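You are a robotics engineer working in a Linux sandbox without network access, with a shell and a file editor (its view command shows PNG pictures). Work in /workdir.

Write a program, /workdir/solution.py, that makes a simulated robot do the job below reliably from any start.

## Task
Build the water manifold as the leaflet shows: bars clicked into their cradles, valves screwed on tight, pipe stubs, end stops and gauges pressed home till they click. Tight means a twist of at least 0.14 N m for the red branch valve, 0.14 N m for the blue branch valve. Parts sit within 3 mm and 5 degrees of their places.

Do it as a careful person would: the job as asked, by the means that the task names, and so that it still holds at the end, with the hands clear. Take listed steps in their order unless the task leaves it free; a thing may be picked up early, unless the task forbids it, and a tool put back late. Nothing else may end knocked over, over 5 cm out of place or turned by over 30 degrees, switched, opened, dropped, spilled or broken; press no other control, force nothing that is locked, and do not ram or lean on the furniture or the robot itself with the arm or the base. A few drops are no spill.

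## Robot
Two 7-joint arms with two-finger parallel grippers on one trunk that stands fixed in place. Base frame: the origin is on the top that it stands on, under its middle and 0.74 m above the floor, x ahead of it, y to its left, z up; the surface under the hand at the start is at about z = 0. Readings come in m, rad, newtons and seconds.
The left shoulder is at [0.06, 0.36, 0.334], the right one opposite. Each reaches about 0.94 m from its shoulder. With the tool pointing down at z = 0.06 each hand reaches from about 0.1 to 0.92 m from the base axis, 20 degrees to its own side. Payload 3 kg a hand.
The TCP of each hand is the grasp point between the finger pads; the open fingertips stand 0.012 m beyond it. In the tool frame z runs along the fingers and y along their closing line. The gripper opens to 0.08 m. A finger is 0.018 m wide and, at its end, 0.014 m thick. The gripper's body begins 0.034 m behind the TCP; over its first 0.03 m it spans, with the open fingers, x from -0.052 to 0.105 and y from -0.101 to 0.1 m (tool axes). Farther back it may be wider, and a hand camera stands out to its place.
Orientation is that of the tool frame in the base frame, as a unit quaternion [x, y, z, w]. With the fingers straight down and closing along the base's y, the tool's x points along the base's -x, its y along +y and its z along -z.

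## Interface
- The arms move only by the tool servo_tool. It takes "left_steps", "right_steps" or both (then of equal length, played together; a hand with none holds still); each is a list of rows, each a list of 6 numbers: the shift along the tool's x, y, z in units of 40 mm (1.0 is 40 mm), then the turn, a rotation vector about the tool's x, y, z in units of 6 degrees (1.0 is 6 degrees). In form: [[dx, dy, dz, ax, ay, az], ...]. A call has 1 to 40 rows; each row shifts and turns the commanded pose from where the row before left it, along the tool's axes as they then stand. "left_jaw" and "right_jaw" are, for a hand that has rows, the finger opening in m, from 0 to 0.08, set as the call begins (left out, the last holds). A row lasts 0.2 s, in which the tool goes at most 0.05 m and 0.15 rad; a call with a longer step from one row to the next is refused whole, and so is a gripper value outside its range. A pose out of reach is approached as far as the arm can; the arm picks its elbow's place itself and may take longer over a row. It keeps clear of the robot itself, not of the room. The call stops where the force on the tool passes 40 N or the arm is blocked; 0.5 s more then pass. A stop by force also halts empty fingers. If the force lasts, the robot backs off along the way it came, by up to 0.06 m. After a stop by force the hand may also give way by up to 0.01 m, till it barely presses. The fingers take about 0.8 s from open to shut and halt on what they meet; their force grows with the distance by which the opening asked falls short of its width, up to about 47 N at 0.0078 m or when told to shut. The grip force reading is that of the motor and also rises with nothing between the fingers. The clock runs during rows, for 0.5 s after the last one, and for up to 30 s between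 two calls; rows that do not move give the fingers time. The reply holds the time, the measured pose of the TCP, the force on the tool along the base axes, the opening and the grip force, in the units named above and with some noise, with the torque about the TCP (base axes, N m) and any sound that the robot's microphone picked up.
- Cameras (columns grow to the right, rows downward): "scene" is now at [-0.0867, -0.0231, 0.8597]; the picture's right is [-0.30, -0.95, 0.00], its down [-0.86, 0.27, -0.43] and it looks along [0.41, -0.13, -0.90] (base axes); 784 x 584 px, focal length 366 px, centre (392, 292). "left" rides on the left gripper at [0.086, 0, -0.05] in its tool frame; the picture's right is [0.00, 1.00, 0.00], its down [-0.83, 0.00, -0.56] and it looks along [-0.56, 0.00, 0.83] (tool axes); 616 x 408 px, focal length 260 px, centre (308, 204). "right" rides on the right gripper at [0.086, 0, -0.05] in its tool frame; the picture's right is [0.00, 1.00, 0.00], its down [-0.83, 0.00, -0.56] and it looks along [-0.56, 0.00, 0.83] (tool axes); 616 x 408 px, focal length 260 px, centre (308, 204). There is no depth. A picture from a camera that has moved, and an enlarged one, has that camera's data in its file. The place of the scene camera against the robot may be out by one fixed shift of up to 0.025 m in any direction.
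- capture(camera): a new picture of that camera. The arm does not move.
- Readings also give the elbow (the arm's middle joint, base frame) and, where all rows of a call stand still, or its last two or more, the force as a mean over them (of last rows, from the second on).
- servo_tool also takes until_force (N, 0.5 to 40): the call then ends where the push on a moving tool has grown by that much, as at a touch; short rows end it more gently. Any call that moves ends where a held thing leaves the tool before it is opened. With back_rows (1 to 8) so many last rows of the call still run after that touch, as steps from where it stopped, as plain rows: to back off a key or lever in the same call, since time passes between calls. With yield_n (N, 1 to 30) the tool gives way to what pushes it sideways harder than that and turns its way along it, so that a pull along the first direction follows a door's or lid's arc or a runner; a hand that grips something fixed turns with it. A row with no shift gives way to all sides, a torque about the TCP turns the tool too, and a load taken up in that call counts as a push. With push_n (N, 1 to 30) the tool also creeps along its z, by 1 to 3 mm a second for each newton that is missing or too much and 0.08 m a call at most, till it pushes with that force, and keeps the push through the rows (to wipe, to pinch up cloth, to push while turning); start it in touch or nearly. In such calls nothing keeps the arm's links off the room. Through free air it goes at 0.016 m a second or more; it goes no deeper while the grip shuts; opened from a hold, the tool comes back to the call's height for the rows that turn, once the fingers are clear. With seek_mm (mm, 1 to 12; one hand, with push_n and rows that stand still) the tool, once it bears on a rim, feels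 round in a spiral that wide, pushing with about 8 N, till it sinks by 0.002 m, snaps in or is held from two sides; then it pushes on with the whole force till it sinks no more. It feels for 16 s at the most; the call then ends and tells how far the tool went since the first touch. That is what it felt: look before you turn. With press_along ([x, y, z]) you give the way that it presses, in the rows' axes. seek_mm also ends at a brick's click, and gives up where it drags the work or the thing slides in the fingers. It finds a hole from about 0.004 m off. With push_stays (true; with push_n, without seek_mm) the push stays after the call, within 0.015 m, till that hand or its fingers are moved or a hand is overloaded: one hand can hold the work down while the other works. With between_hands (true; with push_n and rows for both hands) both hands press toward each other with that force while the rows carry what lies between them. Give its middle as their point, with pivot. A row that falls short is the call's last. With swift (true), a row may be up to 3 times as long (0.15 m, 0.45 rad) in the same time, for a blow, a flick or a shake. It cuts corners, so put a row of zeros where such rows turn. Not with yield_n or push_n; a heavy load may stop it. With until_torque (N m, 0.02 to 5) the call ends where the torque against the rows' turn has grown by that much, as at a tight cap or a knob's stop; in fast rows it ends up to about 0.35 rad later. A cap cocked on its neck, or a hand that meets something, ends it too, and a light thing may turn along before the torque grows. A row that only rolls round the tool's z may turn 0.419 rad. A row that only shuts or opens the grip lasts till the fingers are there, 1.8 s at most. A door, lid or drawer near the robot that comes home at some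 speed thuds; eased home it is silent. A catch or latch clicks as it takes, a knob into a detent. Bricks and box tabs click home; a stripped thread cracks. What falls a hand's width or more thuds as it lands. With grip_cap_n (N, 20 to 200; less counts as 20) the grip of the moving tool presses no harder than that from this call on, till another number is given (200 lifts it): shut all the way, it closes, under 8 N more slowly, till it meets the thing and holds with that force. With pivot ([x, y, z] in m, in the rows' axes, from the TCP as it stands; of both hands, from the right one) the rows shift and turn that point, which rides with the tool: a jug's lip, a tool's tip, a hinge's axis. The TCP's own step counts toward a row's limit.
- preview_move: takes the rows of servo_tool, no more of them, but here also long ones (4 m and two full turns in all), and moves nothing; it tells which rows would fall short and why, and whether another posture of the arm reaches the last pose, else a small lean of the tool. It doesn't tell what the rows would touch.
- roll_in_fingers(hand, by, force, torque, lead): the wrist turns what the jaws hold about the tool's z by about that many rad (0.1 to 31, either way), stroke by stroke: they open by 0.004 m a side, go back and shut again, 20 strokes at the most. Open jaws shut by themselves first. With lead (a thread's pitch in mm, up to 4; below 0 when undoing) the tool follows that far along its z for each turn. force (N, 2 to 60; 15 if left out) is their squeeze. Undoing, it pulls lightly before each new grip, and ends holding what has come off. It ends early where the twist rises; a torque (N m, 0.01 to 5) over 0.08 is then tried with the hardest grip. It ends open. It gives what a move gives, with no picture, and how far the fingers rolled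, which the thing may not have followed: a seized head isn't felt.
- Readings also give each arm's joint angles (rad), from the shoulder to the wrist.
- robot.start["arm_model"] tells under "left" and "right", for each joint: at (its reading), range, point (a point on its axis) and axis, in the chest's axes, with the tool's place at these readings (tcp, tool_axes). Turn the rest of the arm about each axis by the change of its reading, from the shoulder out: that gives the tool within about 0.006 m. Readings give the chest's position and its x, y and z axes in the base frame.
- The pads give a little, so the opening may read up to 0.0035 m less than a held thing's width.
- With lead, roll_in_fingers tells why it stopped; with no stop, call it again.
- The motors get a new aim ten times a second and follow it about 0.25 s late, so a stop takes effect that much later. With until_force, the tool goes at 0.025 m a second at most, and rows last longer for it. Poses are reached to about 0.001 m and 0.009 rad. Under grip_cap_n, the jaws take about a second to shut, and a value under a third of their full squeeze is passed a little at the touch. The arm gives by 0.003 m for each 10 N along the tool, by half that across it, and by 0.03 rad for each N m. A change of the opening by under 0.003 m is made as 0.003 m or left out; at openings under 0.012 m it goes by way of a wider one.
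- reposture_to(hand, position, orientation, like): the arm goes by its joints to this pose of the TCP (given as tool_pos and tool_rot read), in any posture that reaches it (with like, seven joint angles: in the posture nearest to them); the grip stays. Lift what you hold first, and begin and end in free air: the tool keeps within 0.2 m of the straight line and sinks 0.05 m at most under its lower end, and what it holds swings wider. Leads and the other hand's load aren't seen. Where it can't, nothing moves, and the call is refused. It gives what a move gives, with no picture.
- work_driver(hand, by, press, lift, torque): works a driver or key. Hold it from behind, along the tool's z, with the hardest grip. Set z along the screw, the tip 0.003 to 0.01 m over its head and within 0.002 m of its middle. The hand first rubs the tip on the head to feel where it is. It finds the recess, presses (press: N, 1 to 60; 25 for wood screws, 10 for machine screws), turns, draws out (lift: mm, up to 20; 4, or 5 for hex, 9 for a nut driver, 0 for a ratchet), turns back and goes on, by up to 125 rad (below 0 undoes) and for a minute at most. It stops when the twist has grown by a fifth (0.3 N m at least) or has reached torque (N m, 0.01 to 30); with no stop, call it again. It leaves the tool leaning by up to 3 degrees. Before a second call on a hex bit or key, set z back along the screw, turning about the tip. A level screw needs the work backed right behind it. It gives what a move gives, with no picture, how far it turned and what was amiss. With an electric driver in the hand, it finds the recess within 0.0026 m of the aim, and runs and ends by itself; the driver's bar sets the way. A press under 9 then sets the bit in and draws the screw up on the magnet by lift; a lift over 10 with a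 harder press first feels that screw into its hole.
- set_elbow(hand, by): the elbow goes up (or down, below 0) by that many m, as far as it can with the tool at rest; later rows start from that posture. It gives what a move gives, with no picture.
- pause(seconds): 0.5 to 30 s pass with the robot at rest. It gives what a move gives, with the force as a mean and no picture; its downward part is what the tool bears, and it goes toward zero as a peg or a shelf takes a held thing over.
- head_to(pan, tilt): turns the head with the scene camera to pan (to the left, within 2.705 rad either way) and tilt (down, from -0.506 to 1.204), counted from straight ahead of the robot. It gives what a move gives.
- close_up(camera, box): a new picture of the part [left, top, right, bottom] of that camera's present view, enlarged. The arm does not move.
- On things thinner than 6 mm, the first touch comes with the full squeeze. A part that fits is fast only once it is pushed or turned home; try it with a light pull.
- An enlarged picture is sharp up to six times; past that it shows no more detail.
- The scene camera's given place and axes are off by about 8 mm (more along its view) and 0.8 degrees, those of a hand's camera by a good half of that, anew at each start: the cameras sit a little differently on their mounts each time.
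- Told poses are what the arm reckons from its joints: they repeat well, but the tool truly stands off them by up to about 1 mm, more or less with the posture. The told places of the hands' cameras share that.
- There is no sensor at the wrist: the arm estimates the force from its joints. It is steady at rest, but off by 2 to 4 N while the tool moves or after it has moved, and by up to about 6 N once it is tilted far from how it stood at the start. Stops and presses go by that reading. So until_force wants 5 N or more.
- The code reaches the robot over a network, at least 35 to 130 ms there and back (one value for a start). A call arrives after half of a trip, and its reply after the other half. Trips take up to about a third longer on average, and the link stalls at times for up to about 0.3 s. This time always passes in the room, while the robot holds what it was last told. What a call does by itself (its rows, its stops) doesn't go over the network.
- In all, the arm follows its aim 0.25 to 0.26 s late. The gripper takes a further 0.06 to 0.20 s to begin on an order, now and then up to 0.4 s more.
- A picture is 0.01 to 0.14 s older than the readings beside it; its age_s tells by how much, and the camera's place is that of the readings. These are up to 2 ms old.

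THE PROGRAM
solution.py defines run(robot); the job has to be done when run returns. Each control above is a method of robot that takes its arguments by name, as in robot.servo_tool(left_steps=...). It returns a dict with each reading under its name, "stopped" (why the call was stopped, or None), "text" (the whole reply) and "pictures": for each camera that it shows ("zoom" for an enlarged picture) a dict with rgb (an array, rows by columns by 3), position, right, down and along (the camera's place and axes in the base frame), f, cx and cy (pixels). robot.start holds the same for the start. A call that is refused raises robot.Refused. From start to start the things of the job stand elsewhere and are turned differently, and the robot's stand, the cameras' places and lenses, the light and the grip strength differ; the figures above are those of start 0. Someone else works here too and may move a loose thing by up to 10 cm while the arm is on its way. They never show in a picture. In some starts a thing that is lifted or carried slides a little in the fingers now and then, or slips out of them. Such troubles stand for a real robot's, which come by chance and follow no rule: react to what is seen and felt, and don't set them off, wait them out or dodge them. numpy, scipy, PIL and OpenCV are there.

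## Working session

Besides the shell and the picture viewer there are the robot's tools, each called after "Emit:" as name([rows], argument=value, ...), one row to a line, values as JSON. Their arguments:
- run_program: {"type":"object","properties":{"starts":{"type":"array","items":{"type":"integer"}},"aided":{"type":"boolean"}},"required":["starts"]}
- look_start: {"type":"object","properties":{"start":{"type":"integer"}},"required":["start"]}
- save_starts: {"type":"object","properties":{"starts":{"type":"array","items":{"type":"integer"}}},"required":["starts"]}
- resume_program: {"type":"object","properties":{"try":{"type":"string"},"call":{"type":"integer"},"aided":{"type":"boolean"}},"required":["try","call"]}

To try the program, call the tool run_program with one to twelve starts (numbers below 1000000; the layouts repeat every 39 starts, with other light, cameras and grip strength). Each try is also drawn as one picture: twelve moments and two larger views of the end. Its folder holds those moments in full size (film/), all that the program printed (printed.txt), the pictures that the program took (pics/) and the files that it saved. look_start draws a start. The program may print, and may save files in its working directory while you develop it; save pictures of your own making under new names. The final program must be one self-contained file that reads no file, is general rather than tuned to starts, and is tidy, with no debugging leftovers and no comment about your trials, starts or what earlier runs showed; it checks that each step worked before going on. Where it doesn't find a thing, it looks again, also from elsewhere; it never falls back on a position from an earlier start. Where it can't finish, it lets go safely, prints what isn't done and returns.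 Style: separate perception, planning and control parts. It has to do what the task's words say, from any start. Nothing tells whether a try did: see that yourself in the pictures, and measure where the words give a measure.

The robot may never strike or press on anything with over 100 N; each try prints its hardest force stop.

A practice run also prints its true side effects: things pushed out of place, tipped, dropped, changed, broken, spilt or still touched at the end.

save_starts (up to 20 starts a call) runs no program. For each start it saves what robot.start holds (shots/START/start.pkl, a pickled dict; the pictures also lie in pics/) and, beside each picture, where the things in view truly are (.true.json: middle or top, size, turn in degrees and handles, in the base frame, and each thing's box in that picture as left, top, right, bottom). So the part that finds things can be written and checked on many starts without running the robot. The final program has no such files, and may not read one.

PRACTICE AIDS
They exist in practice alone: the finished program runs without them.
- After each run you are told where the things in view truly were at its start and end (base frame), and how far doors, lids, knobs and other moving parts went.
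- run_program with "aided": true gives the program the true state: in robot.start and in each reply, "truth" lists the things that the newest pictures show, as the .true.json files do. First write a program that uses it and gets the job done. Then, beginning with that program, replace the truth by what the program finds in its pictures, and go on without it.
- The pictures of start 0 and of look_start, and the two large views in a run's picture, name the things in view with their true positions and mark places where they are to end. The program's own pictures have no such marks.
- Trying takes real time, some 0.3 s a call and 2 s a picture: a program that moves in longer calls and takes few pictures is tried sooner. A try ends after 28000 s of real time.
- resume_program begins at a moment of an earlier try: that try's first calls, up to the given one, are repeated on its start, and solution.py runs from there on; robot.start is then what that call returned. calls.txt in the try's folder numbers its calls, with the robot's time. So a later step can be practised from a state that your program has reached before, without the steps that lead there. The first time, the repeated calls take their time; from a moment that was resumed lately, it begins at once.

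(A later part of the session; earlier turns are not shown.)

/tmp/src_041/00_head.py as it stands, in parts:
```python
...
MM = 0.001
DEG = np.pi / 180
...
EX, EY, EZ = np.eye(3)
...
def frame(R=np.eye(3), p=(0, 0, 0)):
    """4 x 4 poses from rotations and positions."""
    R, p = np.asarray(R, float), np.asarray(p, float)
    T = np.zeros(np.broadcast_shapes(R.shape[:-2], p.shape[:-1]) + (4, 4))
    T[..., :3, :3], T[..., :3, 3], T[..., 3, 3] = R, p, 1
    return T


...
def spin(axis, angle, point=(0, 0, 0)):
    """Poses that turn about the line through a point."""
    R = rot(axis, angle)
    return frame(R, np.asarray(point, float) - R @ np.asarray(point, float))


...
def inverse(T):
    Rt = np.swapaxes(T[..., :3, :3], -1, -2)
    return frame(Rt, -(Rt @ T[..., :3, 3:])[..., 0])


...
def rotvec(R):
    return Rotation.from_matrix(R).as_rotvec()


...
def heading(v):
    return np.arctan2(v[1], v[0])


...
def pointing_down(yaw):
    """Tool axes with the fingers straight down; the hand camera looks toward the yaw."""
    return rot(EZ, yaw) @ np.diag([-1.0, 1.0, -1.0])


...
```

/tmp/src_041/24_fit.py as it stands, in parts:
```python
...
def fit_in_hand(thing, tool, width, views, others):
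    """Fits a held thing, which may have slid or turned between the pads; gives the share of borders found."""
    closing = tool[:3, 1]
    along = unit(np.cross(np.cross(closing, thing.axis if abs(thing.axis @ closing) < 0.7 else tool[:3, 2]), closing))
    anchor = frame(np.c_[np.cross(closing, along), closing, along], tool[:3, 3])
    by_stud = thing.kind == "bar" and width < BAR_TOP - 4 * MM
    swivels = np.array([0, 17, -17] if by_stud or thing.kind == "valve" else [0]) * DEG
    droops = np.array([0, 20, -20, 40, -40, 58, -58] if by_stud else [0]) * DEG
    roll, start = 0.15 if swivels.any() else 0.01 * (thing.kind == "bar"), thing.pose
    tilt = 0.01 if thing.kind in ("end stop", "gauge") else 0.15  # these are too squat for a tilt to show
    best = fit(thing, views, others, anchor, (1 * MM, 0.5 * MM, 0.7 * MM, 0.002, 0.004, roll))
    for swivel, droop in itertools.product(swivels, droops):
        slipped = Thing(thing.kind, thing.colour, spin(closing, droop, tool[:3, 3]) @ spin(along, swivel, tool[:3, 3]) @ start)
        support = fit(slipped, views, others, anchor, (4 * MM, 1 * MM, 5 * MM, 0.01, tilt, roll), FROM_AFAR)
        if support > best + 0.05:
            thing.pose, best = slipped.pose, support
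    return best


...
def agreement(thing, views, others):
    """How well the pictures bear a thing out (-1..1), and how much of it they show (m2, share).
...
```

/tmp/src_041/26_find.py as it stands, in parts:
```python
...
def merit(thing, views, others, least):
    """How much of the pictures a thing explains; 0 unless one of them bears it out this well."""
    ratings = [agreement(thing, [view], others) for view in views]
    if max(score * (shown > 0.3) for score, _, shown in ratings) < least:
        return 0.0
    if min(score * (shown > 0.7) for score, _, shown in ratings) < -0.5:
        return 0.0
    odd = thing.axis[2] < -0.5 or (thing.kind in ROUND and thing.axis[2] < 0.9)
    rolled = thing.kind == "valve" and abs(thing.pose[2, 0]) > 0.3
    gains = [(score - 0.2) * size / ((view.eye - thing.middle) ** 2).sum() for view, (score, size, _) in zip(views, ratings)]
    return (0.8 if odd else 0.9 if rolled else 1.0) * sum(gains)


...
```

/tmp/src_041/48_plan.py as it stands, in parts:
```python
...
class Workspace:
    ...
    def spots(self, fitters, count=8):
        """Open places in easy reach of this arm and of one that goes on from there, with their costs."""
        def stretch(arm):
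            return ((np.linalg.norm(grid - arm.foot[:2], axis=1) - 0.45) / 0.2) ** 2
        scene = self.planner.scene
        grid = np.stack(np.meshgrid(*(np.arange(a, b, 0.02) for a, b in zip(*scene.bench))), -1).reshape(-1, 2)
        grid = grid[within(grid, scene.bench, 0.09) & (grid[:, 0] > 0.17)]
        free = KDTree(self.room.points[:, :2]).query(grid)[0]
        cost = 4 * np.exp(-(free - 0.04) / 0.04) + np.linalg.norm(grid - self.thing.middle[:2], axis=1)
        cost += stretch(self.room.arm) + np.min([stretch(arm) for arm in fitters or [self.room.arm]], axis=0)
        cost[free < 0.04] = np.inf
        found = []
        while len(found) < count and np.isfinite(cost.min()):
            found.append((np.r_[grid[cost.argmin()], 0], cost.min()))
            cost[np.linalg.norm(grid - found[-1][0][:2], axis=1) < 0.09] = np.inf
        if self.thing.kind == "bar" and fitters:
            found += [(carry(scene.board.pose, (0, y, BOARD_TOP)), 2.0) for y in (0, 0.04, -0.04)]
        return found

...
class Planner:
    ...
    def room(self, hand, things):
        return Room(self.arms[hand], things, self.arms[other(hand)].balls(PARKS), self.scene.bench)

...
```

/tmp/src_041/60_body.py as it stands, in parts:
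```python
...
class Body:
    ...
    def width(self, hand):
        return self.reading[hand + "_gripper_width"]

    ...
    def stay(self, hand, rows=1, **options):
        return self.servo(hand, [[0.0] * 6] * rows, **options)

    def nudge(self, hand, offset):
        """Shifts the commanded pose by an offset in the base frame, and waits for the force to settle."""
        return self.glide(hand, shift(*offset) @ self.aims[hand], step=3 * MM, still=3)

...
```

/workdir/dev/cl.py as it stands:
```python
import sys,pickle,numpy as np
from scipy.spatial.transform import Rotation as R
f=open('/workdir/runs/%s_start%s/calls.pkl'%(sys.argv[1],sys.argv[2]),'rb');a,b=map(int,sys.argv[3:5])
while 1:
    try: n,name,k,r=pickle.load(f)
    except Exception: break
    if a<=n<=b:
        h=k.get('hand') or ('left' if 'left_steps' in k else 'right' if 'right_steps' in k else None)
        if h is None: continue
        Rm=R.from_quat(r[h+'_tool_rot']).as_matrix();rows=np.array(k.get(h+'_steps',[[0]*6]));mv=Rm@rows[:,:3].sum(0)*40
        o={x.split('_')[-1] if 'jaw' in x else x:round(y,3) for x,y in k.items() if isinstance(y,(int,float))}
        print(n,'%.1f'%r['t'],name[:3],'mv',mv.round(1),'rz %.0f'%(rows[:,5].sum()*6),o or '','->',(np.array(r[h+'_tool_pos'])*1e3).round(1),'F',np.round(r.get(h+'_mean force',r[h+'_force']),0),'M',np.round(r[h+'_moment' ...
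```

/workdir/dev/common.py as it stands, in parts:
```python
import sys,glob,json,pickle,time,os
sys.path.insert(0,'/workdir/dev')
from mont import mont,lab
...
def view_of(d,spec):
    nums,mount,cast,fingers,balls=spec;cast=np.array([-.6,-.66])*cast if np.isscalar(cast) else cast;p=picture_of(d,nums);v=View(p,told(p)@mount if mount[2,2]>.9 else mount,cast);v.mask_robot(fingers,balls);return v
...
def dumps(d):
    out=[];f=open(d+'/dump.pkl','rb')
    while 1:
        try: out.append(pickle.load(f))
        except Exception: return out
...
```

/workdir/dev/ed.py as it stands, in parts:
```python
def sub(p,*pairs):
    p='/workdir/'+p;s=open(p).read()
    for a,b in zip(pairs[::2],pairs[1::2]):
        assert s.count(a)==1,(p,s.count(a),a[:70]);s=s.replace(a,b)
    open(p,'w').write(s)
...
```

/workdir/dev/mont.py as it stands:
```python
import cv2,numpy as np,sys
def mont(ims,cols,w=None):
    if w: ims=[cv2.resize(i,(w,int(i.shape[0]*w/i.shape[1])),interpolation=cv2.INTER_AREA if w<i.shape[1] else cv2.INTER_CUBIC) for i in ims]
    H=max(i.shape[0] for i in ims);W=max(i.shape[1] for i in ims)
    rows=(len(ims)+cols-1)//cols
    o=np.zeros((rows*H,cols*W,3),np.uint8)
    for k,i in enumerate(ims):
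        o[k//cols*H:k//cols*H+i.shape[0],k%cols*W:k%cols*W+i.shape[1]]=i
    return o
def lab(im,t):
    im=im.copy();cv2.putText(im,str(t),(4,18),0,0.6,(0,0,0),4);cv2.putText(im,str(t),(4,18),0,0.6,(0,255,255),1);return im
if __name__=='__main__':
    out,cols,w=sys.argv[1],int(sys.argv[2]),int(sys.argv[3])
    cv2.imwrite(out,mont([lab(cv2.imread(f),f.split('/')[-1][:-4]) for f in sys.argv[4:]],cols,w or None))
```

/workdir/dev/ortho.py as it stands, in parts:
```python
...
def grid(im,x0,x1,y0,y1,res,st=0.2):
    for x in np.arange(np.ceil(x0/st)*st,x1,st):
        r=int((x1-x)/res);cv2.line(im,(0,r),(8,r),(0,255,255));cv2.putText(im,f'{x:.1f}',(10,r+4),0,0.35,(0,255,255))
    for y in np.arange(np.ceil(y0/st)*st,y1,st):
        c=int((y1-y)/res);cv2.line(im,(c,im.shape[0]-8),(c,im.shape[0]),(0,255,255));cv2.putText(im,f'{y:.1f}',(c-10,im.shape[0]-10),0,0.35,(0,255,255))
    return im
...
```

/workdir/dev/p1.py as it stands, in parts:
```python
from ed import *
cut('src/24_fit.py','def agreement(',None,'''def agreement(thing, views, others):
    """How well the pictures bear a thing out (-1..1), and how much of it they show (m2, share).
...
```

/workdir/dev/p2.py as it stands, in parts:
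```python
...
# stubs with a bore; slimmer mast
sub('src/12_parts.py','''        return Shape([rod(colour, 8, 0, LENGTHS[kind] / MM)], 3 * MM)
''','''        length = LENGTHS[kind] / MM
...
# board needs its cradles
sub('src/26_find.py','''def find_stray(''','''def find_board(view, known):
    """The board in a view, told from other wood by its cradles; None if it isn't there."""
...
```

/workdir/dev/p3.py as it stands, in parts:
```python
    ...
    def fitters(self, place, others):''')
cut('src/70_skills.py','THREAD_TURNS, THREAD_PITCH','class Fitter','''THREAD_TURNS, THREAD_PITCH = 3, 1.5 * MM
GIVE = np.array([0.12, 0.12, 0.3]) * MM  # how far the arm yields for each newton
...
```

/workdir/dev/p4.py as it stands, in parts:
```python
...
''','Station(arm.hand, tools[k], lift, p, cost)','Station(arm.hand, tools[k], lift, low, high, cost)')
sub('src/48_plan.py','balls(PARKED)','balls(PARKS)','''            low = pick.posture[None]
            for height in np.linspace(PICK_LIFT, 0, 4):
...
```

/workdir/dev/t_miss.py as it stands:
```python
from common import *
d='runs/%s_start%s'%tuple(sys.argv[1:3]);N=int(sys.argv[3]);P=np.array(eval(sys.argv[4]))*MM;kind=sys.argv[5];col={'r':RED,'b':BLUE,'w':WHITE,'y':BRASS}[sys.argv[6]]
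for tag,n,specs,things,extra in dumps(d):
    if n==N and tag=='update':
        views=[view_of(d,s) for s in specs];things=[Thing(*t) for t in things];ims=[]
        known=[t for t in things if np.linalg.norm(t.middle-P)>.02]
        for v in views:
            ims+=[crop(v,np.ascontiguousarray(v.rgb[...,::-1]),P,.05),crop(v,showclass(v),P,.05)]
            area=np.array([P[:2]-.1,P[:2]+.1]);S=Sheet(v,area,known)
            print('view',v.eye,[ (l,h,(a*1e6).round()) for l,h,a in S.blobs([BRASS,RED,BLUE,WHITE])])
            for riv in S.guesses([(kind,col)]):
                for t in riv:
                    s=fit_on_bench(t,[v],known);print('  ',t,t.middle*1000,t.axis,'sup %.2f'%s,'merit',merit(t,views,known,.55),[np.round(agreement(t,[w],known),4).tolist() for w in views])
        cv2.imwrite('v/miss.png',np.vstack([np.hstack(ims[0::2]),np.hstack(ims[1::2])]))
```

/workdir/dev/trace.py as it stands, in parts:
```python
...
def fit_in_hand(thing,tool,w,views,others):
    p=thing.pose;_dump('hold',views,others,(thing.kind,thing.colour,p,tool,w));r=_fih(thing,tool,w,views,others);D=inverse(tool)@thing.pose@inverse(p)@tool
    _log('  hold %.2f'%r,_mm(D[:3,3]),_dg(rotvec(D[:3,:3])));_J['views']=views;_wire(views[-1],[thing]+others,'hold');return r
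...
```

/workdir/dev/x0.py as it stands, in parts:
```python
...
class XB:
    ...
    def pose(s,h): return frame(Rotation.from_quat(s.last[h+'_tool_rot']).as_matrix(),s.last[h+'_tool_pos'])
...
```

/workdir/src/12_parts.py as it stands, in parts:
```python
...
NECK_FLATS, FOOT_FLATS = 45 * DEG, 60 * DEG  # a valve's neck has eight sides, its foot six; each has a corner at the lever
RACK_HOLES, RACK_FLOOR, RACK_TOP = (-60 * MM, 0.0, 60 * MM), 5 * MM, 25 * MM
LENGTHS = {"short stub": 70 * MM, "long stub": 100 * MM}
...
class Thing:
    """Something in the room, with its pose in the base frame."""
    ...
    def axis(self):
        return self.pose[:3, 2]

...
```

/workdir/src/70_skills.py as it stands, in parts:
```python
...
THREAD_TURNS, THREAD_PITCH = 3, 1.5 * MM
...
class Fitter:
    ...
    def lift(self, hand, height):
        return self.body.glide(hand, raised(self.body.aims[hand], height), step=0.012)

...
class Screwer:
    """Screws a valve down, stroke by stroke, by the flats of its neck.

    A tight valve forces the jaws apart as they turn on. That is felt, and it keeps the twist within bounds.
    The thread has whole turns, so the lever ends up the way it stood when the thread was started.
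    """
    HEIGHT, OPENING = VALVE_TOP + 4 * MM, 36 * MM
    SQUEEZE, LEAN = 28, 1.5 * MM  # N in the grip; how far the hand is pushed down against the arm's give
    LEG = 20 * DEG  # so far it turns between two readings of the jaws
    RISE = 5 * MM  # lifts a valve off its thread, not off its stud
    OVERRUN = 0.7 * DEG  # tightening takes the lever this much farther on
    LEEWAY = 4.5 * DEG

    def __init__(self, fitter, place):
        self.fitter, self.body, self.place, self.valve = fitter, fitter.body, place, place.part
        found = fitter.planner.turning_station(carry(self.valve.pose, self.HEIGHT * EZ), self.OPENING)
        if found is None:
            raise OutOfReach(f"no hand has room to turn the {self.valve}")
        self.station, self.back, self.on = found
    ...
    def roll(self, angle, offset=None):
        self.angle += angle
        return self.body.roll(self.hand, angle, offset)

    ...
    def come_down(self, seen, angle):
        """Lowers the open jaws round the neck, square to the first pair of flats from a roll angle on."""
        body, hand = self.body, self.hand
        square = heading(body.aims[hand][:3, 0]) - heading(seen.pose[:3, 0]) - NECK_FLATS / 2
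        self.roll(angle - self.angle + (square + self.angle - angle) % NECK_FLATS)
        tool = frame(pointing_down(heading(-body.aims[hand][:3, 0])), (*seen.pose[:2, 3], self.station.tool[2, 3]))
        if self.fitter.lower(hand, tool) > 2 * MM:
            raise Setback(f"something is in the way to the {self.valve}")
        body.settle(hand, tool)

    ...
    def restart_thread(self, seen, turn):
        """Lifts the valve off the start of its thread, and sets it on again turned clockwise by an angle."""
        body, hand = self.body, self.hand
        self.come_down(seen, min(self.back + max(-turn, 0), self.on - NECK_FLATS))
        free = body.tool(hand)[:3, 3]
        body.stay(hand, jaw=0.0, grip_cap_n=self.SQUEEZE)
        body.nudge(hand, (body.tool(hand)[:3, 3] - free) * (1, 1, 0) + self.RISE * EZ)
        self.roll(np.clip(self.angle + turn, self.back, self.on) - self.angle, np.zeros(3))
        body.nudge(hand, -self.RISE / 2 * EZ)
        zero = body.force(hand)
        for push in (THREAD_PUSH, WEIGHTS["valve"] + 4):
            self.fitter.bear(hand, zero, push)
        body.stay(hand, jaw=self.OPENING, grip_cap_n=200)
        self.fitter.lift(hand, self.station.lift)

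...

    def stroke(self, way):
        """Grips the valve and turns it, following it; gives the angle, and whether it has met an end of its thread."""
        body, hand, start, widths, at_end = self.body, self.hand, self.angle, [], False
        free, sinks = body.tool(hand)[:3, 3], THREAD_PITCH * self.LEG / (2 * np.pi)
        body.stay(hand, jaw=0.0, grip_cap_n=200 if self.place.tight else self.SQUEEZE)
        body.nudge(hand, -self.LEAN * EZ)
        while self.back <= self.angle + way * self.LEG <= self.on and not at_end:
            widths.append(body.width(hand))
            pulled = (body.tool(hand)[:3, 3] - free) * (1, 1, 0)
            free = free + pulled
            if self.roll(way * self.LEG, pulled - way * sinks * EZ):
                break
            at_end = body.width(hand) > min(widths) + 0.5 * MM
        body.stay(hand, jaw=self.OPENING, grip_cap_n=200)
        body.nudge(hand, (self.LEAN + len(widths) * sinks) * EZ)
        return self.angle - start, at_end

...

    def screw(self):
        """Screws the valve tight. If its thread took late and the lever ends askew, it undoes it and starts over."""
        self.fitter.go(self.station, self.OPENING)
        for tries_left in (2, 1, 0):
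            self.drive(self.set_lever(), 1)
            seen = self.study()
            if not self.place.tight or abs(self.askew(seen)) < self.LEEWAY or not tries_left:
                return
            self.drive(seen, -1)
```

```bash
cd /workdir && python3 dev/cl.py 043 60 1026 1040; python3 dev/cl.py 043 43 2077 2088;python3 dev/cl.py 043 62 1623 1635
```

```text
1027 1422.7 ser mv [0. 0. 0.] rz -42  -> [363.3 250.2 166.9] F [ 1. -1.  2.] M [0.17 0.21 0.1 ] w36.0  
1028 1425.7 ser mv [ -2.5   2.  -61.1] rz -0 {'until_force': 9} -> [361.6 252.3 109.7] F [ 2. -1.  8.] M [ 0.19 -0.16  0.  ] w36.0  
1029 1426.9 ser mv [-0.  0. -0.] rz -0  -> [361.4 252.4 109.7] F [ 2. -1.  8.] M [ 0.18 -0.15  0.01] w36.0  
1030 1428.3 ser mv [ 0.  -2.4 -0. ] rz 0  -> [362.  250.  109.4] F [3. 0. 9.] M [ 0.03 -0.1  -0.02] w36.0  
1031 1429.7 ser mv [0. 0. 0.] rz 0 {'grip_cap_n': 28, 'jaw': 0.0} -> [361.9 250.1 109.7] F [ 2. -0.  9.] M [ 0.15 -0.08  0.01] w23.0  
1032 1431.3 ser mv [-0.1  0.1  5. ] rz 0  -> [361.4 250.  110.2] F [ 4.  3. -0.] M [ 0.28 -0.04  0.02] w23.0  
1033 1436.9 ser mv [0. 0. 0.] rz -171  -> [361.  249.6 110.2] F [3. 1. 1.] M [0.05 0.22 0.1 ] w23.0  
1034 1438.3 ser mv [-0.   0.  -2.5] rz 0  -> [360.7 249.7 110.3] F [3. 1. 5.] M [-0.03  0.2   0.1 ] w23.0  
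1035 1439.7 ser mv [-0.   0.  -2.7] rz 0  -> [360.7 249.9 110.2] F [ 3. -1. 11.] M [-0.13  0.25  0.11] w23.0  
1036 1441.1 ser mv [-0.  -0.2 -1.4] rz 0  -> [360.7 249.9 110.2] F [ 2. -0. 13.] M [-0.12  0.3   0.1 ] w23.0  
1037 1442.5 ser mv [-0.1 -0.1 -1.1] rz 0  -> [360.7 249.9 110.2] F [ 2. -1. 15.] M [-0.13  0.28  0.1 ] w23.0  
1038 1443.8 ser mv [-0.2 -0.2 -0.7] rz 0  -> [360.8 250.1 110.2] F [ 2. -1. 17.] M [-0.18  0.3   0.11] w23.0  
1039 1445.2 ser mv [-0.2 -0.2  0.7] rz 0  -> [360.6 249.9 110.2] F [ 3. -1. 15.] M [0.11 0.25 0.06] w23.0  
1040 1446.6 ser mv [-0.  -0.2  0.5] rz 0  -> [360.6 249.9 110.2] F [ 3. -1. 15.] M [0.11 0.27 0.05] w23.0  
2078 2855.1 ser mv [0. 0. 0.] rz -191  -> [268.7 329.3 155.8] F [ 0. -1. -0.] M [ 0.06  0.1  -0.16] w35.7  
2079 2857.5 ser mv [  0.2   1.7 -47.4] rz 0 {'until_force': 9} -> [267.9 330.8 110.5] F [-1. -2.  4.] M [ 0.   -0.02 -0.16] w36.1  
2080 2858.7 ser mv [-0.  0. -0.] rz 0  -> [267.9 330.8 110.4] F [-1. -2.  4.] M [ 0.03 -0.01 -0.16] w36.1  
2081 2860.1 ser mv [0. 0. 0.] rz 0 {'grip_cap_n': 28, 'jaw': 0.0} -> [267.9 331.1 110.6] F [-1. -2.  6.] M [ 0.04  0.01 -0.22] w23.2  
2082 2861.7 ser mv [0.  0.3 5. ] rz 0  -> [268.  330.8 113.2] F [-1. -3. -1.] M [ 0.17 -0.1  -0.2 ] w22.8  
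2083 2862.7 ser mv [0. 0. 0.] rz -12  -> [267.8 330.8 113.1] F [-0. -2. -1.] M [ 0.08 -0.14 -0.09] w22.8  
2084 2864.1 ser mv [-0.   0.  -2.5] rz 0  -> [267.8 330.9 110.7] F [-0. -1. -2.] M [ 0.12 -0.11 -0.12] w22.8  
2085 2865.5 ser mv [-0.   0.  -2.7] rz 0  -> [267.9 331.  110.7] F [-0. -3.  3.] M [ 0.1  -0.12 -0.12] w22.8  
2086 2866.9 ser mv [-0.  -0.2 -1.8] rz 0  -> [268.1 330.8 110.6] F [-1. -1.  7.] M [ 0.07 -0.06 -0.07] w22.8  
2087 2868.2 ser mv [-0.1  0.  -0.9] rz 0  -> [268.1 331.1 110.6] F [-2. -4.  9.] M [-0.05 -0.15 -0.09] w23.2  
2088 2869.6 ser mv [-0.2 -0.4  0.6] rz 0  -> [268.3 330.9 110.6] F [-1. -1.  7.] M [ 0.02 -0.02 -0.11] w22.8  
1624 2161.7 ser mv [0. 0. 0.] rz 29  -> [267.8 -70.2 159.7] F [-1. -1. -1.] M [ 0.17 -0.01 -0.01] w36.7  
1625 2164.3 ser mv [  0.1   0.4 -50. ] rz -0 {'until_force': 9} -> [267.8 -69.9 110.3] F [-1. -1. -1.] M [ 0.17 -0.06  0.03] w36.7  
1626 2165.5 ser mv [-0.  0.  0.] rz 0  -> [267.8 -70.  110.5] F [-1. -1. -1.] M [ 0.17 -0.08  0.04] w36.7  
1627 2167.1 ser mv [0. 0. 0.] rz 0 {'grip_cap_n': 28, 'jaw': 0.0} -> [267.7 -69.7 110.4] F [-1. -1. -0.] M [ 0.17 -0.05  0.04] w22.8  
1628 2168.7 ser mv [-0.1  0.3  5. ] rz 0  -> [267.7 -69.7 110.4] F [  2.  -6. -13.] M [ 0.09 -0.08  0.03] w22.8  
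1629 2169.8 ser mv [0. 0. 0.] rz -17  -> [267.9 -69.9 114.6] F [-2. -1. -2.] M [ 0.33 -0.24  0.05] w22.8  
1630 2171.2 ser mv [ 0.   0.  -2.5] rz 0  -> [267.8 -69.5 112.4] F [-2. -1. -1.] M [ 0.22 -0.18  0.13] w22.8  
1631 2172.6 ser mv [ 0.   0.  -2.7] rz 0  -> [267.8 -70.1 110.6] F [-2. -2.  1.] M [ 0.29 -0.17  0.15] w22.8  
1632 2174.0 ser mv [ 0.1 -0.1 -2.2] rz 0  -> [267.8 -70.2 110.6] F [-3.  1.  9.] M [ 0.35 -0.12  0.16] w22.8  
1633 2175.3 ser mv [-0.1  0.3 -0.6] rz 0  -> [267.8 -70.2 110.6] F [-3.  1.  9.] M [ 0.36 -0.13  0.15] w22.8  
1634 2176.7 ser mv [-0.1  0.3 -0.6] rz 0  -> [267.9 -70.1 110.6] F [-4. -0. 11.] M [ 0.37 -0.12  0.19] w22.8  
1635 2178.1 ser mv [-0.2  0.1  0.7] rz 0  -> [267.8 -70.1 110.6] F [-1. -3.  8.] M [ 0.33 -0.11  0.13] w22.8  
```

```bash
cd /workdir && cat dev/ed.py && cp -r src /tmp/src_043 && cat > /tmp/e1.py <<'EOF'
import sys;sys.path.insert(0,'/workdir/dev')
from ed import *
sub('src/12_parts.py','''RACK_HOLES,''','''NECK_WIDTH = 22.9 * MM  # across its flats, as the gripper reads it
RACK_HOLES,''')
sub('src/24_fit.py','''    swivels = np.array([0, 17, -17] if by_stud or thing.kind == "valve" else [0]) * DEG
''','''    by_flats = thing.kind == "valve" and width < NECK_WIDTH + 0.45 * MM
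    if by_flats:  # the pads tell how it is turned, better than any picture
        thing.pose = thing.pose @ spin(EZ, heading(closing @ thing.pose[:3, :3]) % NECK_FLATS - NECK_FLATS / 2)
    swivels = np.array([0, 17, -17] if by_stud or (thing.kind == "valve" and not by_flats) else [0]) * DEG
''')
sub('src/70_skills.py','''    RISE = 5 * MM  # lifts a valve off its thread, not off its stud
''','''    HEADROOM = 1.5 * MM  # the hand is this much higher over a valve that is not yet down, to clear its lever
    RISE = 6.3 * MM  # lifts a valve well off its thread, not off its stud
''',
'''        tool = frame(pointing_down(heading(-body.aims[hand][:3, 0])), (*seen.pose[:2, 3], self.station.tool[2, 3]))
''','''        height = self.station.tool[2, 3] + self.HEADROOM * max(1 - self.place.turns / THREAD_TURNS, 0)
        tool = frame(pointing_down(heading(-body.aims[hand][:3, 0])), (*seen.pose[:2, 3], height))
''',
'''        body.nudge(hand, (body.tool(hand)[:3, 3] - free) * (1, 1, 0) + self.RISE * EZ)
''','''        gripped = body.tool(hand)[:3, 3]
        body.nudge(hand, (*(gripped - free)[:2], gripped[2] + self.RISE - body.aims[hand][2, 3]))
''',
'''        body.nudge(hand, -self.RISE / 2 * EZ)
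''','''        body.nudge(hand, (2.5 * MM - self.RISE) * EZ)
''')
s=open('src/70_skills.py').read()
a=s.index('    def stroke(self, way):');b=s.index('    def screw(self):')
s=s[:a]+'''    def stroke(self, way, most):
        """Grips the valve and turns it, following it, by some turns at most; tells whether it has met an end."""
        body, hand, widths, at_end = self.body, self.hand, [], False
        free, level, share = body.tool(hand)[:3, 3], body.aims[hand][2, 3], way * self.LEG / (2 * np.pi)
        body.stay(hand, jaw=0.0, grip_cap_n=200 if self.place.tight else self.SQUEEZE)
        body.nudge(hand, -self.LEAN * EZ)
        while self.back <= self.angle + way * self.LEG <= self.on and len(widths) * abs(share) < most and not at_end:
            widths.append(body.width(hand))
            pulled = (body.tool(hand)[:3, 3] - free) * (1, 1, 0)
            free = free + pulled
            if self.roll(way * self.LEG, pulled - share * THREAD_PITCH * EZ):
                break
            at_end = body.width(hand) > min(widths) + 0.5 * MM
        body.stay(hand, jaw=self.OPENING, grip_cap_n=200)
        body.nudge(hand, (level - self.HEADROOM * len(widths) * share / THREAD_TURNS - body.aims[hand][2, 3]) * EZ)
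        self.place.turns += len(widths) * share
        return at_end

    def drive(self, seen, way):
        """Turns the valve to the end of its thread: clockwise if the way is 1, back and off it if it is -1."""
        place, first, at_end = self.place, self.back if way > 0 else self.on - NECK_FLATS, False
        last = place.turns + (THREAD_TURNS + 1 if way > 0 else -THREAD_TURNS - 0.15)
        self.come_down(seen, first)
        while way * (last - place.turns) > 0 and not at_end:
            self.roll(-((self.angle - first) // NECK_FLATS) * NECK_FLATS)
            at_end = self.stroke(way, abs(last - place.turns))
            place.tight = at_end and way > 0 and place.turns > THREAD_TURNS - 0.5
        if way < 0 and place.turns < 0.5:
            place.turns = 0.0
        self.fitter.lift(self.hand, self.station.lift)

'''+s[b:]
open('src/70_skills.py','w').write(s)
sub('src/48_plan.py','''        cost += stretch(self.room.arm)''','''        cost += 2 * np.exp((0.09 - np.abs(grid[:, 1:] - scene.bench[:, 1]).min(1)) / 0.07)  # things may roll off the ends
        cost += stretch(self.room.arm)''')
EOF
python3 /tmp/e1.py && cat dev/x_redo.py && cat dev/t_hold2.py
```

```text
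def sub(p,*pairs):
    p='/workdir/'+p;s=open(p).read()
    for a,b in zip(pairs[::2],pairs[1::2]):
        assert s.count(a)==1,(p,s.count(a),a[:70]);s=s.replace(a,b)
    open(p,'w').write(s)
def cut(p,start,end,new):
    p='/workdir/'+p;s=open(p).read();assert s.count(start)==1,(s.count(start),start);i=s.index(start);j=s.index(end,i+1) if end else len(s)
    open(p,'w').write(s[:i]+new+s[j:])


_sl=Screwer.set_lever
def _set_lever(self):
    k=_J['k']=_J.get('k',0)+1
    if k in (2,6) and not self.place.turns:
        seen=self.study();_log('  FORCED',k)
        self.restart_thread(seen,self.askew(seen)+(12*DEG if int(abs(self.body.reading['t'])*10)%2 else -12*DEG))
        if k==2: return self.study()
    return _sl(self)
Screwer.set_lever=_set_lever
from common import *
# repeat the in-hand fits of caps and compare with the log
import re
for d in sys.argv[1:]:
    log={int(m[1]):m[2] for l in open(d+'/log.txt') if (m:=re.match(r'\s*[\d.]+ #(\d+)\s+hold (.*)',l))}
    for tag,n,specs,things,extra in dumps(d):
        if tag=='hold' and extra[0] in('gauge','end stop'):
            k,c,p,tool,w=extra;t=Thing(k,c,p);r=fit_in_hand(t,tool,w,[view_of(d,x) for x in specs],[Thing(*o) for o in things]);D=inverse(tool)@t.pose@inverse(p)@tool
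            print(d[-7:],n,k,'%.2f'%r,(D[:3,3]*1e3).round(1),'| was',log.get(n))
```

```bash
cd /workdir && cat > /tmp/e2.py <<'EOF'
import sys;sys.path.insert(0,'/workdir/dev')
from ed import *
sub('src/26_find.py','''    ratings = [agreement(thing, [view], others) for view in views]
    if max(''','''    ratings = [agreement(thing, [view], others) for view in views]
    if thing.kind == "valve" and thing.axis[2] > 0.9:  # its tall flanks mirror the bench
        least *= 0.6
    if max(''')
EOF
python3 /tmp/e2.py; python3 dev/t_miss.py 043 43 409 "(267,-10,29)" valve b | cut -c1-120;  python3 dev/t_miss.py 043 43 629 "(267,-10,29)" valve b | cut -c1-160; cat dev/t_sur2.py; cat dev/t_plan2.py; ls dev
```

```text
view [0.267 0.004 0.38 ] [(array([172, 171], dtype=int32), array([189, 188], dtype=int32), array([902.,  82., 366.,   0.
   blue valve [266.712 -10.425  29.125] [0. 0. 1.] sup 0.76 merit 0.00430773499927624 [[0.3977, 0.0009, 1.0], [0.3945, 0
view [0.308 0.113 0.381] [(array([169, 168], dtype=int32), array([188, 190], dtype=int32), array([1224.,   64.,  684.,  
   blue valve [266.528 -10.287  29.125] [0. 0. 1.] sup 0.70 merit 0.0030680538388636164 [[0.3609, 0.0009, 1.0], [0.3569,
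view [ 0.307 -0.107  0.38 ] [(array([170, 174], dtype=int32), array([188, 194], dtype=int32), array([1037.,   70.,  453.
view [ 0.263 -0.011  0.38 ] [(array([172, 172], dtype=int32), array([189, 189], dtype=int32), array([828.,  89., 314.,   0., 302.,  47., 176.], dtype=float32))]
   blue valve [267.758  -9.971  29.125] [0. 0. 1.] sup 0.65 merit 0.0021548769313430366 [[0.4142, 0.0009, 1.0], [0.1738, 0.0017, 1.0], [0.2804, 0.0017, 1.0]]
view [0.303 0.1   0.38 ] [(array([169, 168], dtype=int32), array([188, 190], dtype=int32), array([1144.,  108.,  521.,    0.,  325.,   68.,  162.], dtype=float3
view [ 0.303 -0.12   0.38 ] [(array([170, 172], dtype=int32), array([188, 196], dtype=int32), array([1063.,  126.,  468.,    0.,  338.,   60.,  177.], dtype=flo
from common import *
for d in sys.argv[1:]:
    s=int(d.split('start')[1]);R=[r for r in dumps(d) if r[0]=='update'];rec=R[0]
    arms,sc,places=mid_scene(rec[3],s);views=[view_of(d,x) for x in rec[2]];t0=time.time();sc.update(views);t1=time.time()
    old=[Thing(*t) for t in R[1][3]] if len(R)>1 else []
    diff=[(str(t),(t.middle*1e3).round()) for t in sc.loose if not any(o.kind==t.kind and np.linalg.norm(o.middle-t.middle)<.003 and abs(o.axis@t.axis)>.98 for o in old)]
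    print(d[-11:],len(sc.loose),dict(sc.missing()),'%.0fs'%(t1-t0),'odd caps',[(str(t),t.axis.round(1)) for t in sc.loose if t.kind in('end stop','gauge') and t.axis[2]<.9],'diff',diff,flush=True)
from t_plan import *
_nm=Planner.next_move;offs=[]
def nm(s,p):
    m=_nm(s,p)
    if m and m.way=='mount' and m.thing.kind=='valve': offs.append('%d/%d'%(round((heading(m.grasp.hold[1,:3])%NECK_FLATS-NECK_FLATS/2)/DEG),round(lean_of(m.drop.tool)/DEG)))
    return m
Planner.next_move=nm
for s in map(int,sys.argv[1:]):
    offs.clear();t0=time.time();out=dry(*scene_of(s),only=['bar','valve']);print(s,round(time.time()-t0),offs,' | '.join(out),flush=True)
cl.py
colstat.py
common.py
e1.py
e2.py
e3.py
e4.py
e5.py
e6.py
e7.py
ed.py
es_data.py
es_data2.py
lg.py
lib0.py
lim.py
m1.py
m2.py
m3.py
m4.py
measure.py
mk.sh
mkt.sh
mont.py
ortho.py
p1.py
p2.py
p3.py
p4.py
q1.py
q2.py
q3.py
q4.py
show.py
sumry.py
t_33.py
t_ap.py
t_ap2.py
t_ap3.py
t_ap4.py
t_balls.py
t_bar.py
t_bar2.py
t_c.py
t_cal.py
t_cls.py
t_col.py
t_dbg.py
t_dbg2.py
t_es.py
t_es2.py
t_es3.py
t_es4.py
t_es5.py
t_es6.py
t_es7.py
t_es8.py
t_es9.py
t_find.py
t_fing.py
t_fing2.py
t_g.py
t_g2.py
t_hb.py
t_hold.py
t_hold2.py
t_kin.py
t_mc.py
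t_miss.py
t_oct.py
t_plan.py
t_plan2.py
t_pr.py
t_press.py
t_rack.py
t_restart.py
t_rk.py
t_rs.py
t_rs2.py
t_slips.py
t_slow.py
t_sq.py
t_stub.py
t_sur.py
t_sur2.py
t_tight.py
t_up.py
t_upd.py
t_vh.py
t_why.py
t_x.py
t_x42.py
t_yaw.py
t_yaw2.py
tab.py
trace.py
x0.py
x1.py
x2.py
x3.py
x4.py
x_drop.py
x_redo.py
```

```bash
cd /workdir && cat > /tmp/t3.py <<'EOF'
import sys;sys.path.insert(0,'/workdir/dev')
from common import *
import re
for d in ('runs/043_start60','runs/043_start56'):
    log={int(m[1]):m[2] for l in open(d+'/log.txt') if (m:=re.match(r'\s*[\d.]+ #(\d+)\s+hold (.*)',l))}
    for tag,n,specs,things,extra in dumps(d):
        if tag=='hold' and extra[0]=='valve' and extra[2][2,2]>.9 and extra[4]<.0242:
            k,c,p,tool,w=extra;t=Thing(k,c,p);r=fit_in_hand(t,tool,w,[view_of(d,x) for x in specs],[Thing(*o) for o in things]);D=inverse(tool)@t.pose@inverse(p)@tool
            print(d[-7:],n,w,'%.2f'%r,(D[:3,3]*1e3).round(1),(rotvec(D[:3,:3])/DEG).round(1),'| was',log.get(n))
EOF
timeout 400 python3 /tmp/t3.py
```

```text
start60 320 0.023 0.75 [-0.5 -0.2 -0.4] [ 0.  0. -0.] | was 0.75 [-0.3, -0.2, -0.5] [0.0, 0.0, -0.9]
start60 324 0.023 0.71 [-0.1  0.   0.1] [0.  0.  0.9] | was 0.76 [-1.8, 0.0, 1.2] [0.5, -0.6, 7.7]
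start60 507 0.023 0.83 [-0.7  0.1  1.1] [-0.  -0.1 -0. ] | was 0.82 [-0.8, 0.2, 1.1] [-0.0, -0.1, -0.6]
start60 511 0.023 0.78 [-0.5 -0.1  0.4] [-0.  -0.1  0.6] | was 0.79 [-0.6, -0.0, 0.4] [-0.0, -0.1, -0.0]
start60 1207 0.023 0.76 [-0.9 -0.2  0.9] [ 0.  -0.1  0. ] | was 0.82 [-0.6, -0.4, 0.7] [0.0, -0.0, 1.3]
start60 1211 0.023 0.83 [-1.2  0.2  0.8] [ 0.  -0.1 -1.3] | was 0.82 [-1.3, 0.1, 0.8] [0.0, -0.1, -0.3]
start60 1356 0.023 0.49 [-0.6  0.3  0.1] [-0. -0. -0.] | was 0.53 [-0.7, 0.3, 0.1] [0.3, -0.0, -1.4]
start60 1360 0.023 0.50 [-0.1  0.2  0.1] [-0.4 -0.   1.4] | was 0.49 [-0.3, 0.2, 0.1] [-0.1, -0.0, 0.2]
start60 1578 0.0238 0.75 [ 0.4 -0.   0.6] [ 0.  -0.1 -6.1] | was 0.75 [0.4, -0.0, 0.6] [0.0, -0.1, -6.1]
start60 1582 0.0238 0.80 [-0.8 -0.   0.5] [ 0.3 -1.4  2. ] | was 0.80 [-0.8, -0.0, 0.5] [0.3, -1.4, 2.0]
start60 1778 0.023 0.71 [-0.4  0.1 -0.1] [-0.  -0.1  0. ] | was 0.72 [-0.4, 0.1, -0.1] [-0.0, -0.1, -1.4]
start60 1782 0.023 0.73 [-0.2  0.1  0.1] [-0.  -0.1  1.4] | was 0.72 [-0.1, 0.0, 0.1] [0.0, -0.1, -7.5]
start56 282 0.0227 0.68 [-0.6  0.1  0.5] [-0. -0. -0.] | was 0.77 [-0.7, 0.3, 0.5] [-0.0, -0.0, -1.9]
start56 286 0.0227 0.69 [-0.2 -0.1  0.1] [-0.  -0.   1.9] | was 0.73 [-0.2, 0.0, 0.2] [-0.0, 0.0, -0.0]
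start56 453 0.0227 0.75 [-0.2 -0.  -0.4] [ 0.  0. -0.] | was 0.76 [-0.3, -0.0, -0.3] [0.0, 0.0, 1.0]
start56 457 0.0227 0.78 [-0.  0.  0.] [-0.  0. -1.] | was 0.78 [-0.2, 0.0, 0.1] [0.0, -0.0, 1.0]
start56 874 0.0227 0.73 [-0.7  0.1  0.5] [-0.  -0.1  0. ] | was 0.72 [-0.7, 0.2, 0.5] [-0.0, -0.1, -1.3]
start56 878 0.0227 0.71 [-0.1 -0.   0.1] [-0.  -0.1  1.3] | was 0.74 [-0.2, 0.0, 0.2] [-0.0, -0.0, 0.0]
start56 1102 0.0227 0.77 [-0.3 -0.1 -0. ] [ 0.  -0.1  0. ] | was 0.76 [-0.3, -0.1, -0.1] [0.0, -0.1, 1.7]
start56 1106 0.0227 0.75 [-0.3  0.   0.2] [ 0.  -0.2 -1.7] | was 0.76 [-0.5, -0.0, 0.3] [0.0, -0.2, -6.9]
start56 1299 0.0239 0.65 [ 4.5  0.3 -4. ] [1.  2.2 1.3] | was 0.65 [4.5, 0.3, -4.0] [1.0, 2.2, 1.3]
start56 1327 0.0227 0.55 [-0.3  0.4  0.3] [-0.  -0.1  0. ] | was 0.52 [-0.4, 0.4, 0.4] [-0.0, -0.1, -0.7]
start56 1331 0.0227 0.58 [0. 0. 0.] [-0.  -0.1  0.7] | was 0.50 [-0.3, 0.1, 0.2] [-0.0, -0.0, -0.8]
start56 1562 0.0227 0.80 [-0.3  0.2 -0. ] [-0.  -0.2 -0. ] | was 0.80 [-0.2, 0.2, -0.0] [-0.0, -0.2, -0.1]
start56 1566 0.0227 0.80 [-0.2 -0.   0.1] [-0.  -0.2  0.1] | was 0.79 [-0.4, -0.1, 0.2] [-0.0, -0.2, 6.7]
```

```bash
cd /workdir && cat src/10_solids.py src/40_kin.py; cat src/*.py | awk 'length>125' | wc -l; cat src/*.py | awk 'length>120' | wc -l;  cat src/*.py | awk 'length>130'
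```

```text
# ======================================================================================
# Shapes (built in mm, kept in m)
# ======================================================================================

BENCH, WOOD, BRASS, RED, BLUE, WHITE, GREY = range(7)
ANY = 7  # a surface whose colour tells nothing


class Solid:
    """A convex body of one colour."""

    def __init__(self, colour, corners):
        self.colour, self.corners = colour, np.asarray(corners, float) * MM
        hull = ConvexHull(self.corners)
        self.planes = np.unique(hull.equations.round(7) + 0.0, axis=0)
        self.faces = self.corners[hull.simplices]

    def surface(self, spacing):
        """Points all over the surface, those on the rims of the faces first."""
        rims, inside = [self.corners], []
        for face in self.faces:
            n = int(np.linalg.norm(face - np.roll(face, 1, 0), axis=1).max() / spacing) + 2
            i, j = np.triu_indices(n + 1)
            weights = np.c_[i, j - i, n - j] / n
            rims.append(weights[weights.min(1) == 0] @ face)
            inside.append(weights[weights.min(1) > 0] @ face)
        return np.concatenate(rims + inside)


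def box(colour, x, y, z, pose=np.eye(4)):
    return Solid(colour, carry(pose, list(itertools.product(x, y, z))))


def lathe(colour, profile, sides=24, pose=np.eye(4)):
    """A body of revolution about z from (radius, z) pairs."""
    a = np.arange(sides) * 2 * np.pi / sides
    rings = [np.stack([r * np.cos(a), r * np.sin(a), np.full(sides, z)], -1) for r, z in profile]
    return Solid(colour, carry(pose, np.concatenate(rings)))


def rod(colour, radius, z0, z1, sides=24, pose=np.eye(4)):
    return lathe(colour, [(radius, z0), (radius, z1)], sides, pose)


class Shape:
    """A set of solids that move together."""

    def __init__(self, solids, spacing=4 * MM):
        self.solids, self.spacing = solids, spacing
        self.colours = np.array([s.colour for s in solids])
        self.corners = np.concatenate([s.corners for s in solids])
        self.middle = (self.corners.min(0) + self.corners.max(0)) / 2
        self.radius = np.linalg.norm(self.corners - self.middle, axis=1).max()
        most = max(len(s.planes) for s in solids)
        self.planes = np.array([np.resize(s.planes, (most, 4)) for s in solids])

    def points(self):
        """Evenly spread points of the surface."""
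        points = np.concatenate([s.surface(self.spacing) for s in self.solids])
        return points[np.unique(np.floor(points / self.spacing), axis=0, return_index=True)[1]]

    def cores(self):
        """Points well inside the solids."""
        return np.concatenate([0.3 * s.corners[::1 + len(s.corners) // 12] + 0.7 * s.corners.mean(0) for s in self.solids])

    def distance(self, points):
        """How far points in the shape's frame lie outside it; near its edges this errs low."""
        heights = self.planes[..., :3] @ points.T + self.planes[..., 3:]
        return heights.max(1).min(0)

    def hit(self, origin, rays):
        """Distance along each unit ray to each solid, inf where it misses."""
        slope = self.planes[..., :3] @ rays.T
        height = (self.planes[..., :3] @ origin + self.planes[..., 3])[..., None]
        t = -height / np.where(np.abs(slope) < 1e-9, 1e-9, slope)
        enter = np.where(slope < -1e-9, t, -np.inf).max(1)
        leave = np.where(slope < -1e-9, np.inf, t).min(1)
        return np.where((enter < leave) & (enter > 0), enter, np.inf).T


# ======================================================================================
# Planning: the arms
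# ======================================================================================

def angle_about(axis, u, v):
    """The turn about the axis that brings u to v."""
    dot = (u * v).sum(-1) - (u @ axis) * (v @ axis)
    return np.arctan2(np.cross(u, v) @ axis, dot)


def two_turns(a, b, u, v, side):
    """Angles with rot(a) rot(b) u = v for crossing axes, and whether they exist."""
    c = a @ b
    alpha = (c * (u @ b) - v @ a) / (c * c - 1)
    beta = (c * (v @ a) - u @ b) / (c * c - 1)
    rest = ((u * u).sum(-1) - alpha ** 2 - beta ** 2 - 2 * alpha * beta * c) / (1 - c * c)
    gamma = side * np.sqrt(np.maximum(rest, 0))
    z = alpha[..., None] * a + beta[..., None] * b + gamma[..., None] * np.cross(a, b)
    return angle_about(a, z, v), angle_about(b, u, z), rest > 0


# Balls that cover the right arm standing straight up: link, place from the shoulder, radius (mm).
# The left arm is its mirror image.
ARM_BALLS = np.array([
    (0, 0, -75, 0, 60), (0, 0, -30, 0, 60), (0, 0, -30, -60, 58), (0, 0, 0, -120, 58),
    (1, 0, 30, 0, 60), (1, 0, 75, 0, 60), (1, 0, 30, 60, 58), (1, 0, 0, 120, 58), (1, 0, 0, 170, 58),
    (2, 0, 0, 220, 60), (2, 35, 25, 272, 60), (2, 82, 60, 316, 56), (2, 82, 20, 316, 56),
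    (3, 82, -20, 316, 56), (3, 82, -60, 316, 56), (3, 35, -25, 360, 60), (3, 0, 0, 385, 62), (3, 0, 0, 430, 60),
    (4, 0, 0, 475, 60), (4, 0, 45, 520, 52), (4, 0, 80, 570, 40), (4, 0, 90, 615, 40), (4, 0, 90, 655, 42),
    (4, 0, 85, 700, 54), (4, 0, 45, 700, 54),
    (5, 0, -8, 700, 56), (5, 45, 0, 705, 56), (5, 88, 0, 735, 52), (5, 88, 0, 690, 50)])
# Balls in the tool's frame: the last link, then the hand, which only the other arm takes for balls.
WRIST_BALLS = np.array([(0, 0, -160, 48), (0, 0, -130, 48), (0, -68, -126, 27), (0, 72, -118, 14)])
HAND_BALLS = np.array([(0, y, -70, 50) for y in (-70, 0, 70)] + [(85, 0, -70, 32), (0, 35, -10, 32), (0, -35, -10, 32)])
UPRIGHT = np.array([0, 0, 0, 0, 0, np.pi, 0])
# Postures that are out of the other arm's way; in each, the shoulder bulges to another side.
PARKS = np.array([(-0.9, -0.9, 0.0, 2.5, 0.0, 1.5, 0.0), (-2.55, -0.5, 0.0, 2.15, 0.0, 1.4, 0.0)])


class Arm:
    """Kinematics of one arm, from the model that the robot gives."""

    def __init__(self, start, hand):
        model = start["arm_model"][hand]
        chest = frame(np.array(start["chest axes"]).T, start["chest position"])
        self.hand, self.side = hand, 1 if hand == "left" else -1
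        self.rest = np.array(model["at"])
        self.low, self.high = np.array(model["range"]).T
        self.points = carry(chest, model["point"])
        self.axes = unit(np.array(model["axis"]) @ chest[:3, :3].T)
        axes = Rotation.from_matrix(np.array(model["tool_axes"]).T).as_matrix()
        self.tool = chest @ frame(axes, model["tcp"])
        self.shoulder = self.points[0]
        self.foot = self.shoulder * (1, 1, 0)
        upright, on_tool = self.links(UPRIGHT), np.concatenate([WRIST_BALLS, HAND_BALLS]) * MM
        mirror = (1, -self.side, 1)
        self.ball_links = np.r_[ARM_BALLS[:, 0], np.full(len(on_tool), 6)]
        self.ball_radii = np.r_[ARM_BALLS[:, 4] * MM, on_tool[:, 3]]
        places = self.shoulder + ARM_BALLS[:, 1:4] * mirror * MM
        self.ball_places = np.r_[[carry(inverse(upright[link]), p) for link, p in zip(ARM_BALLS[:, 0], places)],
                                 carry(self.tool, on_tool[:, :3] * mirror)]

    def links(self, q):
        """How each of the seven links stands moved from the model's posture."""
        q = np.asarray(q, float)
        T, out = np.eye(4), []
        for i in range(7):
            T = T @ spin(self.axes[i], q[..., i] - self.rest[i], self.points[i])
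            out.append(T)
        return out

    def tool_pose(self, q):
        return self.links(q)[-1] @ self.tool

    def balls(self, q):
        """Middles and radii of the balls that cover the arm."""
        middles = [carry(T, self.ball_places[self.ball_links == k]) for k, T in enumerate(self.links(q))]
        middles = np.concatenate(middles, -2)
        return np.concatenate([middles, np.broadcast_to(self.ball_radii[:, None], middles[..., :1].shape)], -1)

    def follow(self, q, poses):
        """Postures near a stack of given ones for nearby tool poses, and whether they reach them."""
        for _ in range(4):
            links = self.links(q)
            tool = links[-1] @ self.tool
            miss = np.c_[poses[:, :3, 3] - tool[:, :3, 3],
                         0.3 * rotvec(poses[:, :3, :3] @ np.swapaxes(tool[:, :3, :3], 1, 2))]
            axes = np.stack([T[:, :3, :3] @ a for T, a in zip(links, self.axes)], 1)
            points = np.stack([carry(T, p) for T, p in zip(links, self.points)], 1)
            Jt = np.concatenate([np.cross(axes, tool[:, None, :3, 3] - points), 0.3 * axes], -1)
            free = np.clip(np.minimum(q - self.low, self.high - q) / 0.15, 0.02, 1)[..., None] * Jt
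            step = (free @ np.linalg.solve(np.swapaxes(Jt, 1, 2) @ free + 1e-5 * np.eye(6), miss[..., None]))[..., 0]
            q = np.clip(q + step.clip(-0.3, 0.3), self.low, self.high)
        return q, np.linalg.norm(miss, axis=1) < 0.5 * MM

    def postures(self, poses, last_joint=None):
        """All postures for a stack of tool poses, the last joint sampled: (pose index, q)."""
        a, p = self.axes, self.points
        shoulder, wrist = p[0], p[4]
        if last_joint is None:
            last_joint = np.linspace(self.low[6] + 0.05, self.high[6] - 0.05, 48)
        t7 = np.broadcast_to(last_joint - self.rest[6], (len(poses), np.shape(last_joint)[-1]))
        G = (poses @ inverse(self.tool))[:, None] @ spin(a[6], -t7, p[6])
        index = np.repeat(np.arange(len(poses)), t7.shape[1])
        G, t7 = G.reshape(-1, 4, 4), t7.ravel()
        u, v = wrist - p[3], shoulder - p[3]
        ru, rv = np.linalg.norm(np.cross(u, a[3])), np.linalg.norm(np.cross(v, a[3]))
        span = ((carry(G, wrist) - shoulder) ** 2).sum(-1) - ((u - v) @ a[3]) ** 2
        cosine = (ru ** 2 + rv ** 2 - span) / (2 * ru * rv)
        t4 = angle_about(a[3], u, v) - np.arccos(np.clip(cosine, -1, 1))
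        t4 = self.within_range(t4, 3)
        keep = (np.abs(cosine) < 1) & (t4 + self.rest[3] < self.high[3])
        index, G, t4, t7 = index[keep], G[keep], t4[keep], t7[keep]
        seen_from_forearm = carry(spin(a[3], -t4, p[3]), shoulder) - wrist
        seen_from_hand = carry(inverse(G), shoulder) - wrist
        found = []
        for wrist_side in (1, -1):
            t5, t6, real = two_turns(a[4], a[5], seen_from_hand, seen_from_forearm, wrist_side)
            R = G[:, :3, :3] @ rot(a[5], -t6) @ rot(a[4], -t5) @ rot(a[3], -t4)
            for shoulder_side in (1, -1):
                t1, t2, _ = two_turns(a[0], a[1], a[2], R @ a[2], shoulder_side)
                t3 = angle_about(a[2], a[3], rot(a[1], -t2) @ rot(a[0], -t1) @ R @ a[3])
                t = self.within_range(np.stack([t1, t2, t3, t4, t5, t6, t7], -1), slice(None))
                ok = real & (t + self.rest < self.high).all(-1)
                found.append((index[ok], t[ok] + self.rest))
        return np.concatenate([f[0] for f in found]), np.concatenate([f[1] for f in found])

    def within_range(self, turn, joint):
        floor = self.low[joint] - self.rest[joint]
        return (turn - floor) % (2 * np.pi) + floor

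    def margin(self, q):
        return np.minimum(q - self.low, self.high - q).min(-1)

    def strain(self, q):
        """How awkward postures are: near joint ends, stretched, or with the elbow swung round."""
        room = np.minimum(q - self.low, self.high - q)
        near_ends = (np.maximum(1 - room / (0.4, 0.3, 0.4, 0.2, 0.4, 0.3, 0.5), 0) ** 2).sum(-1)
        stretched = np.maximum(1 - q[..., 3], 0) ** 2
        return 3 * near_ends + 8 * stretched + 0.35 * q[..., 2] ** 2 + 0.25 * q[..., 4] ** 2
8
37
        return np.arccos(np.clip(up @ pose[2, :3], -1, 1)) if kind not in ROUND else abs(np.arccos(up[2]) - np.arccos(pose[2, 2].clip(-1, 1)))
```

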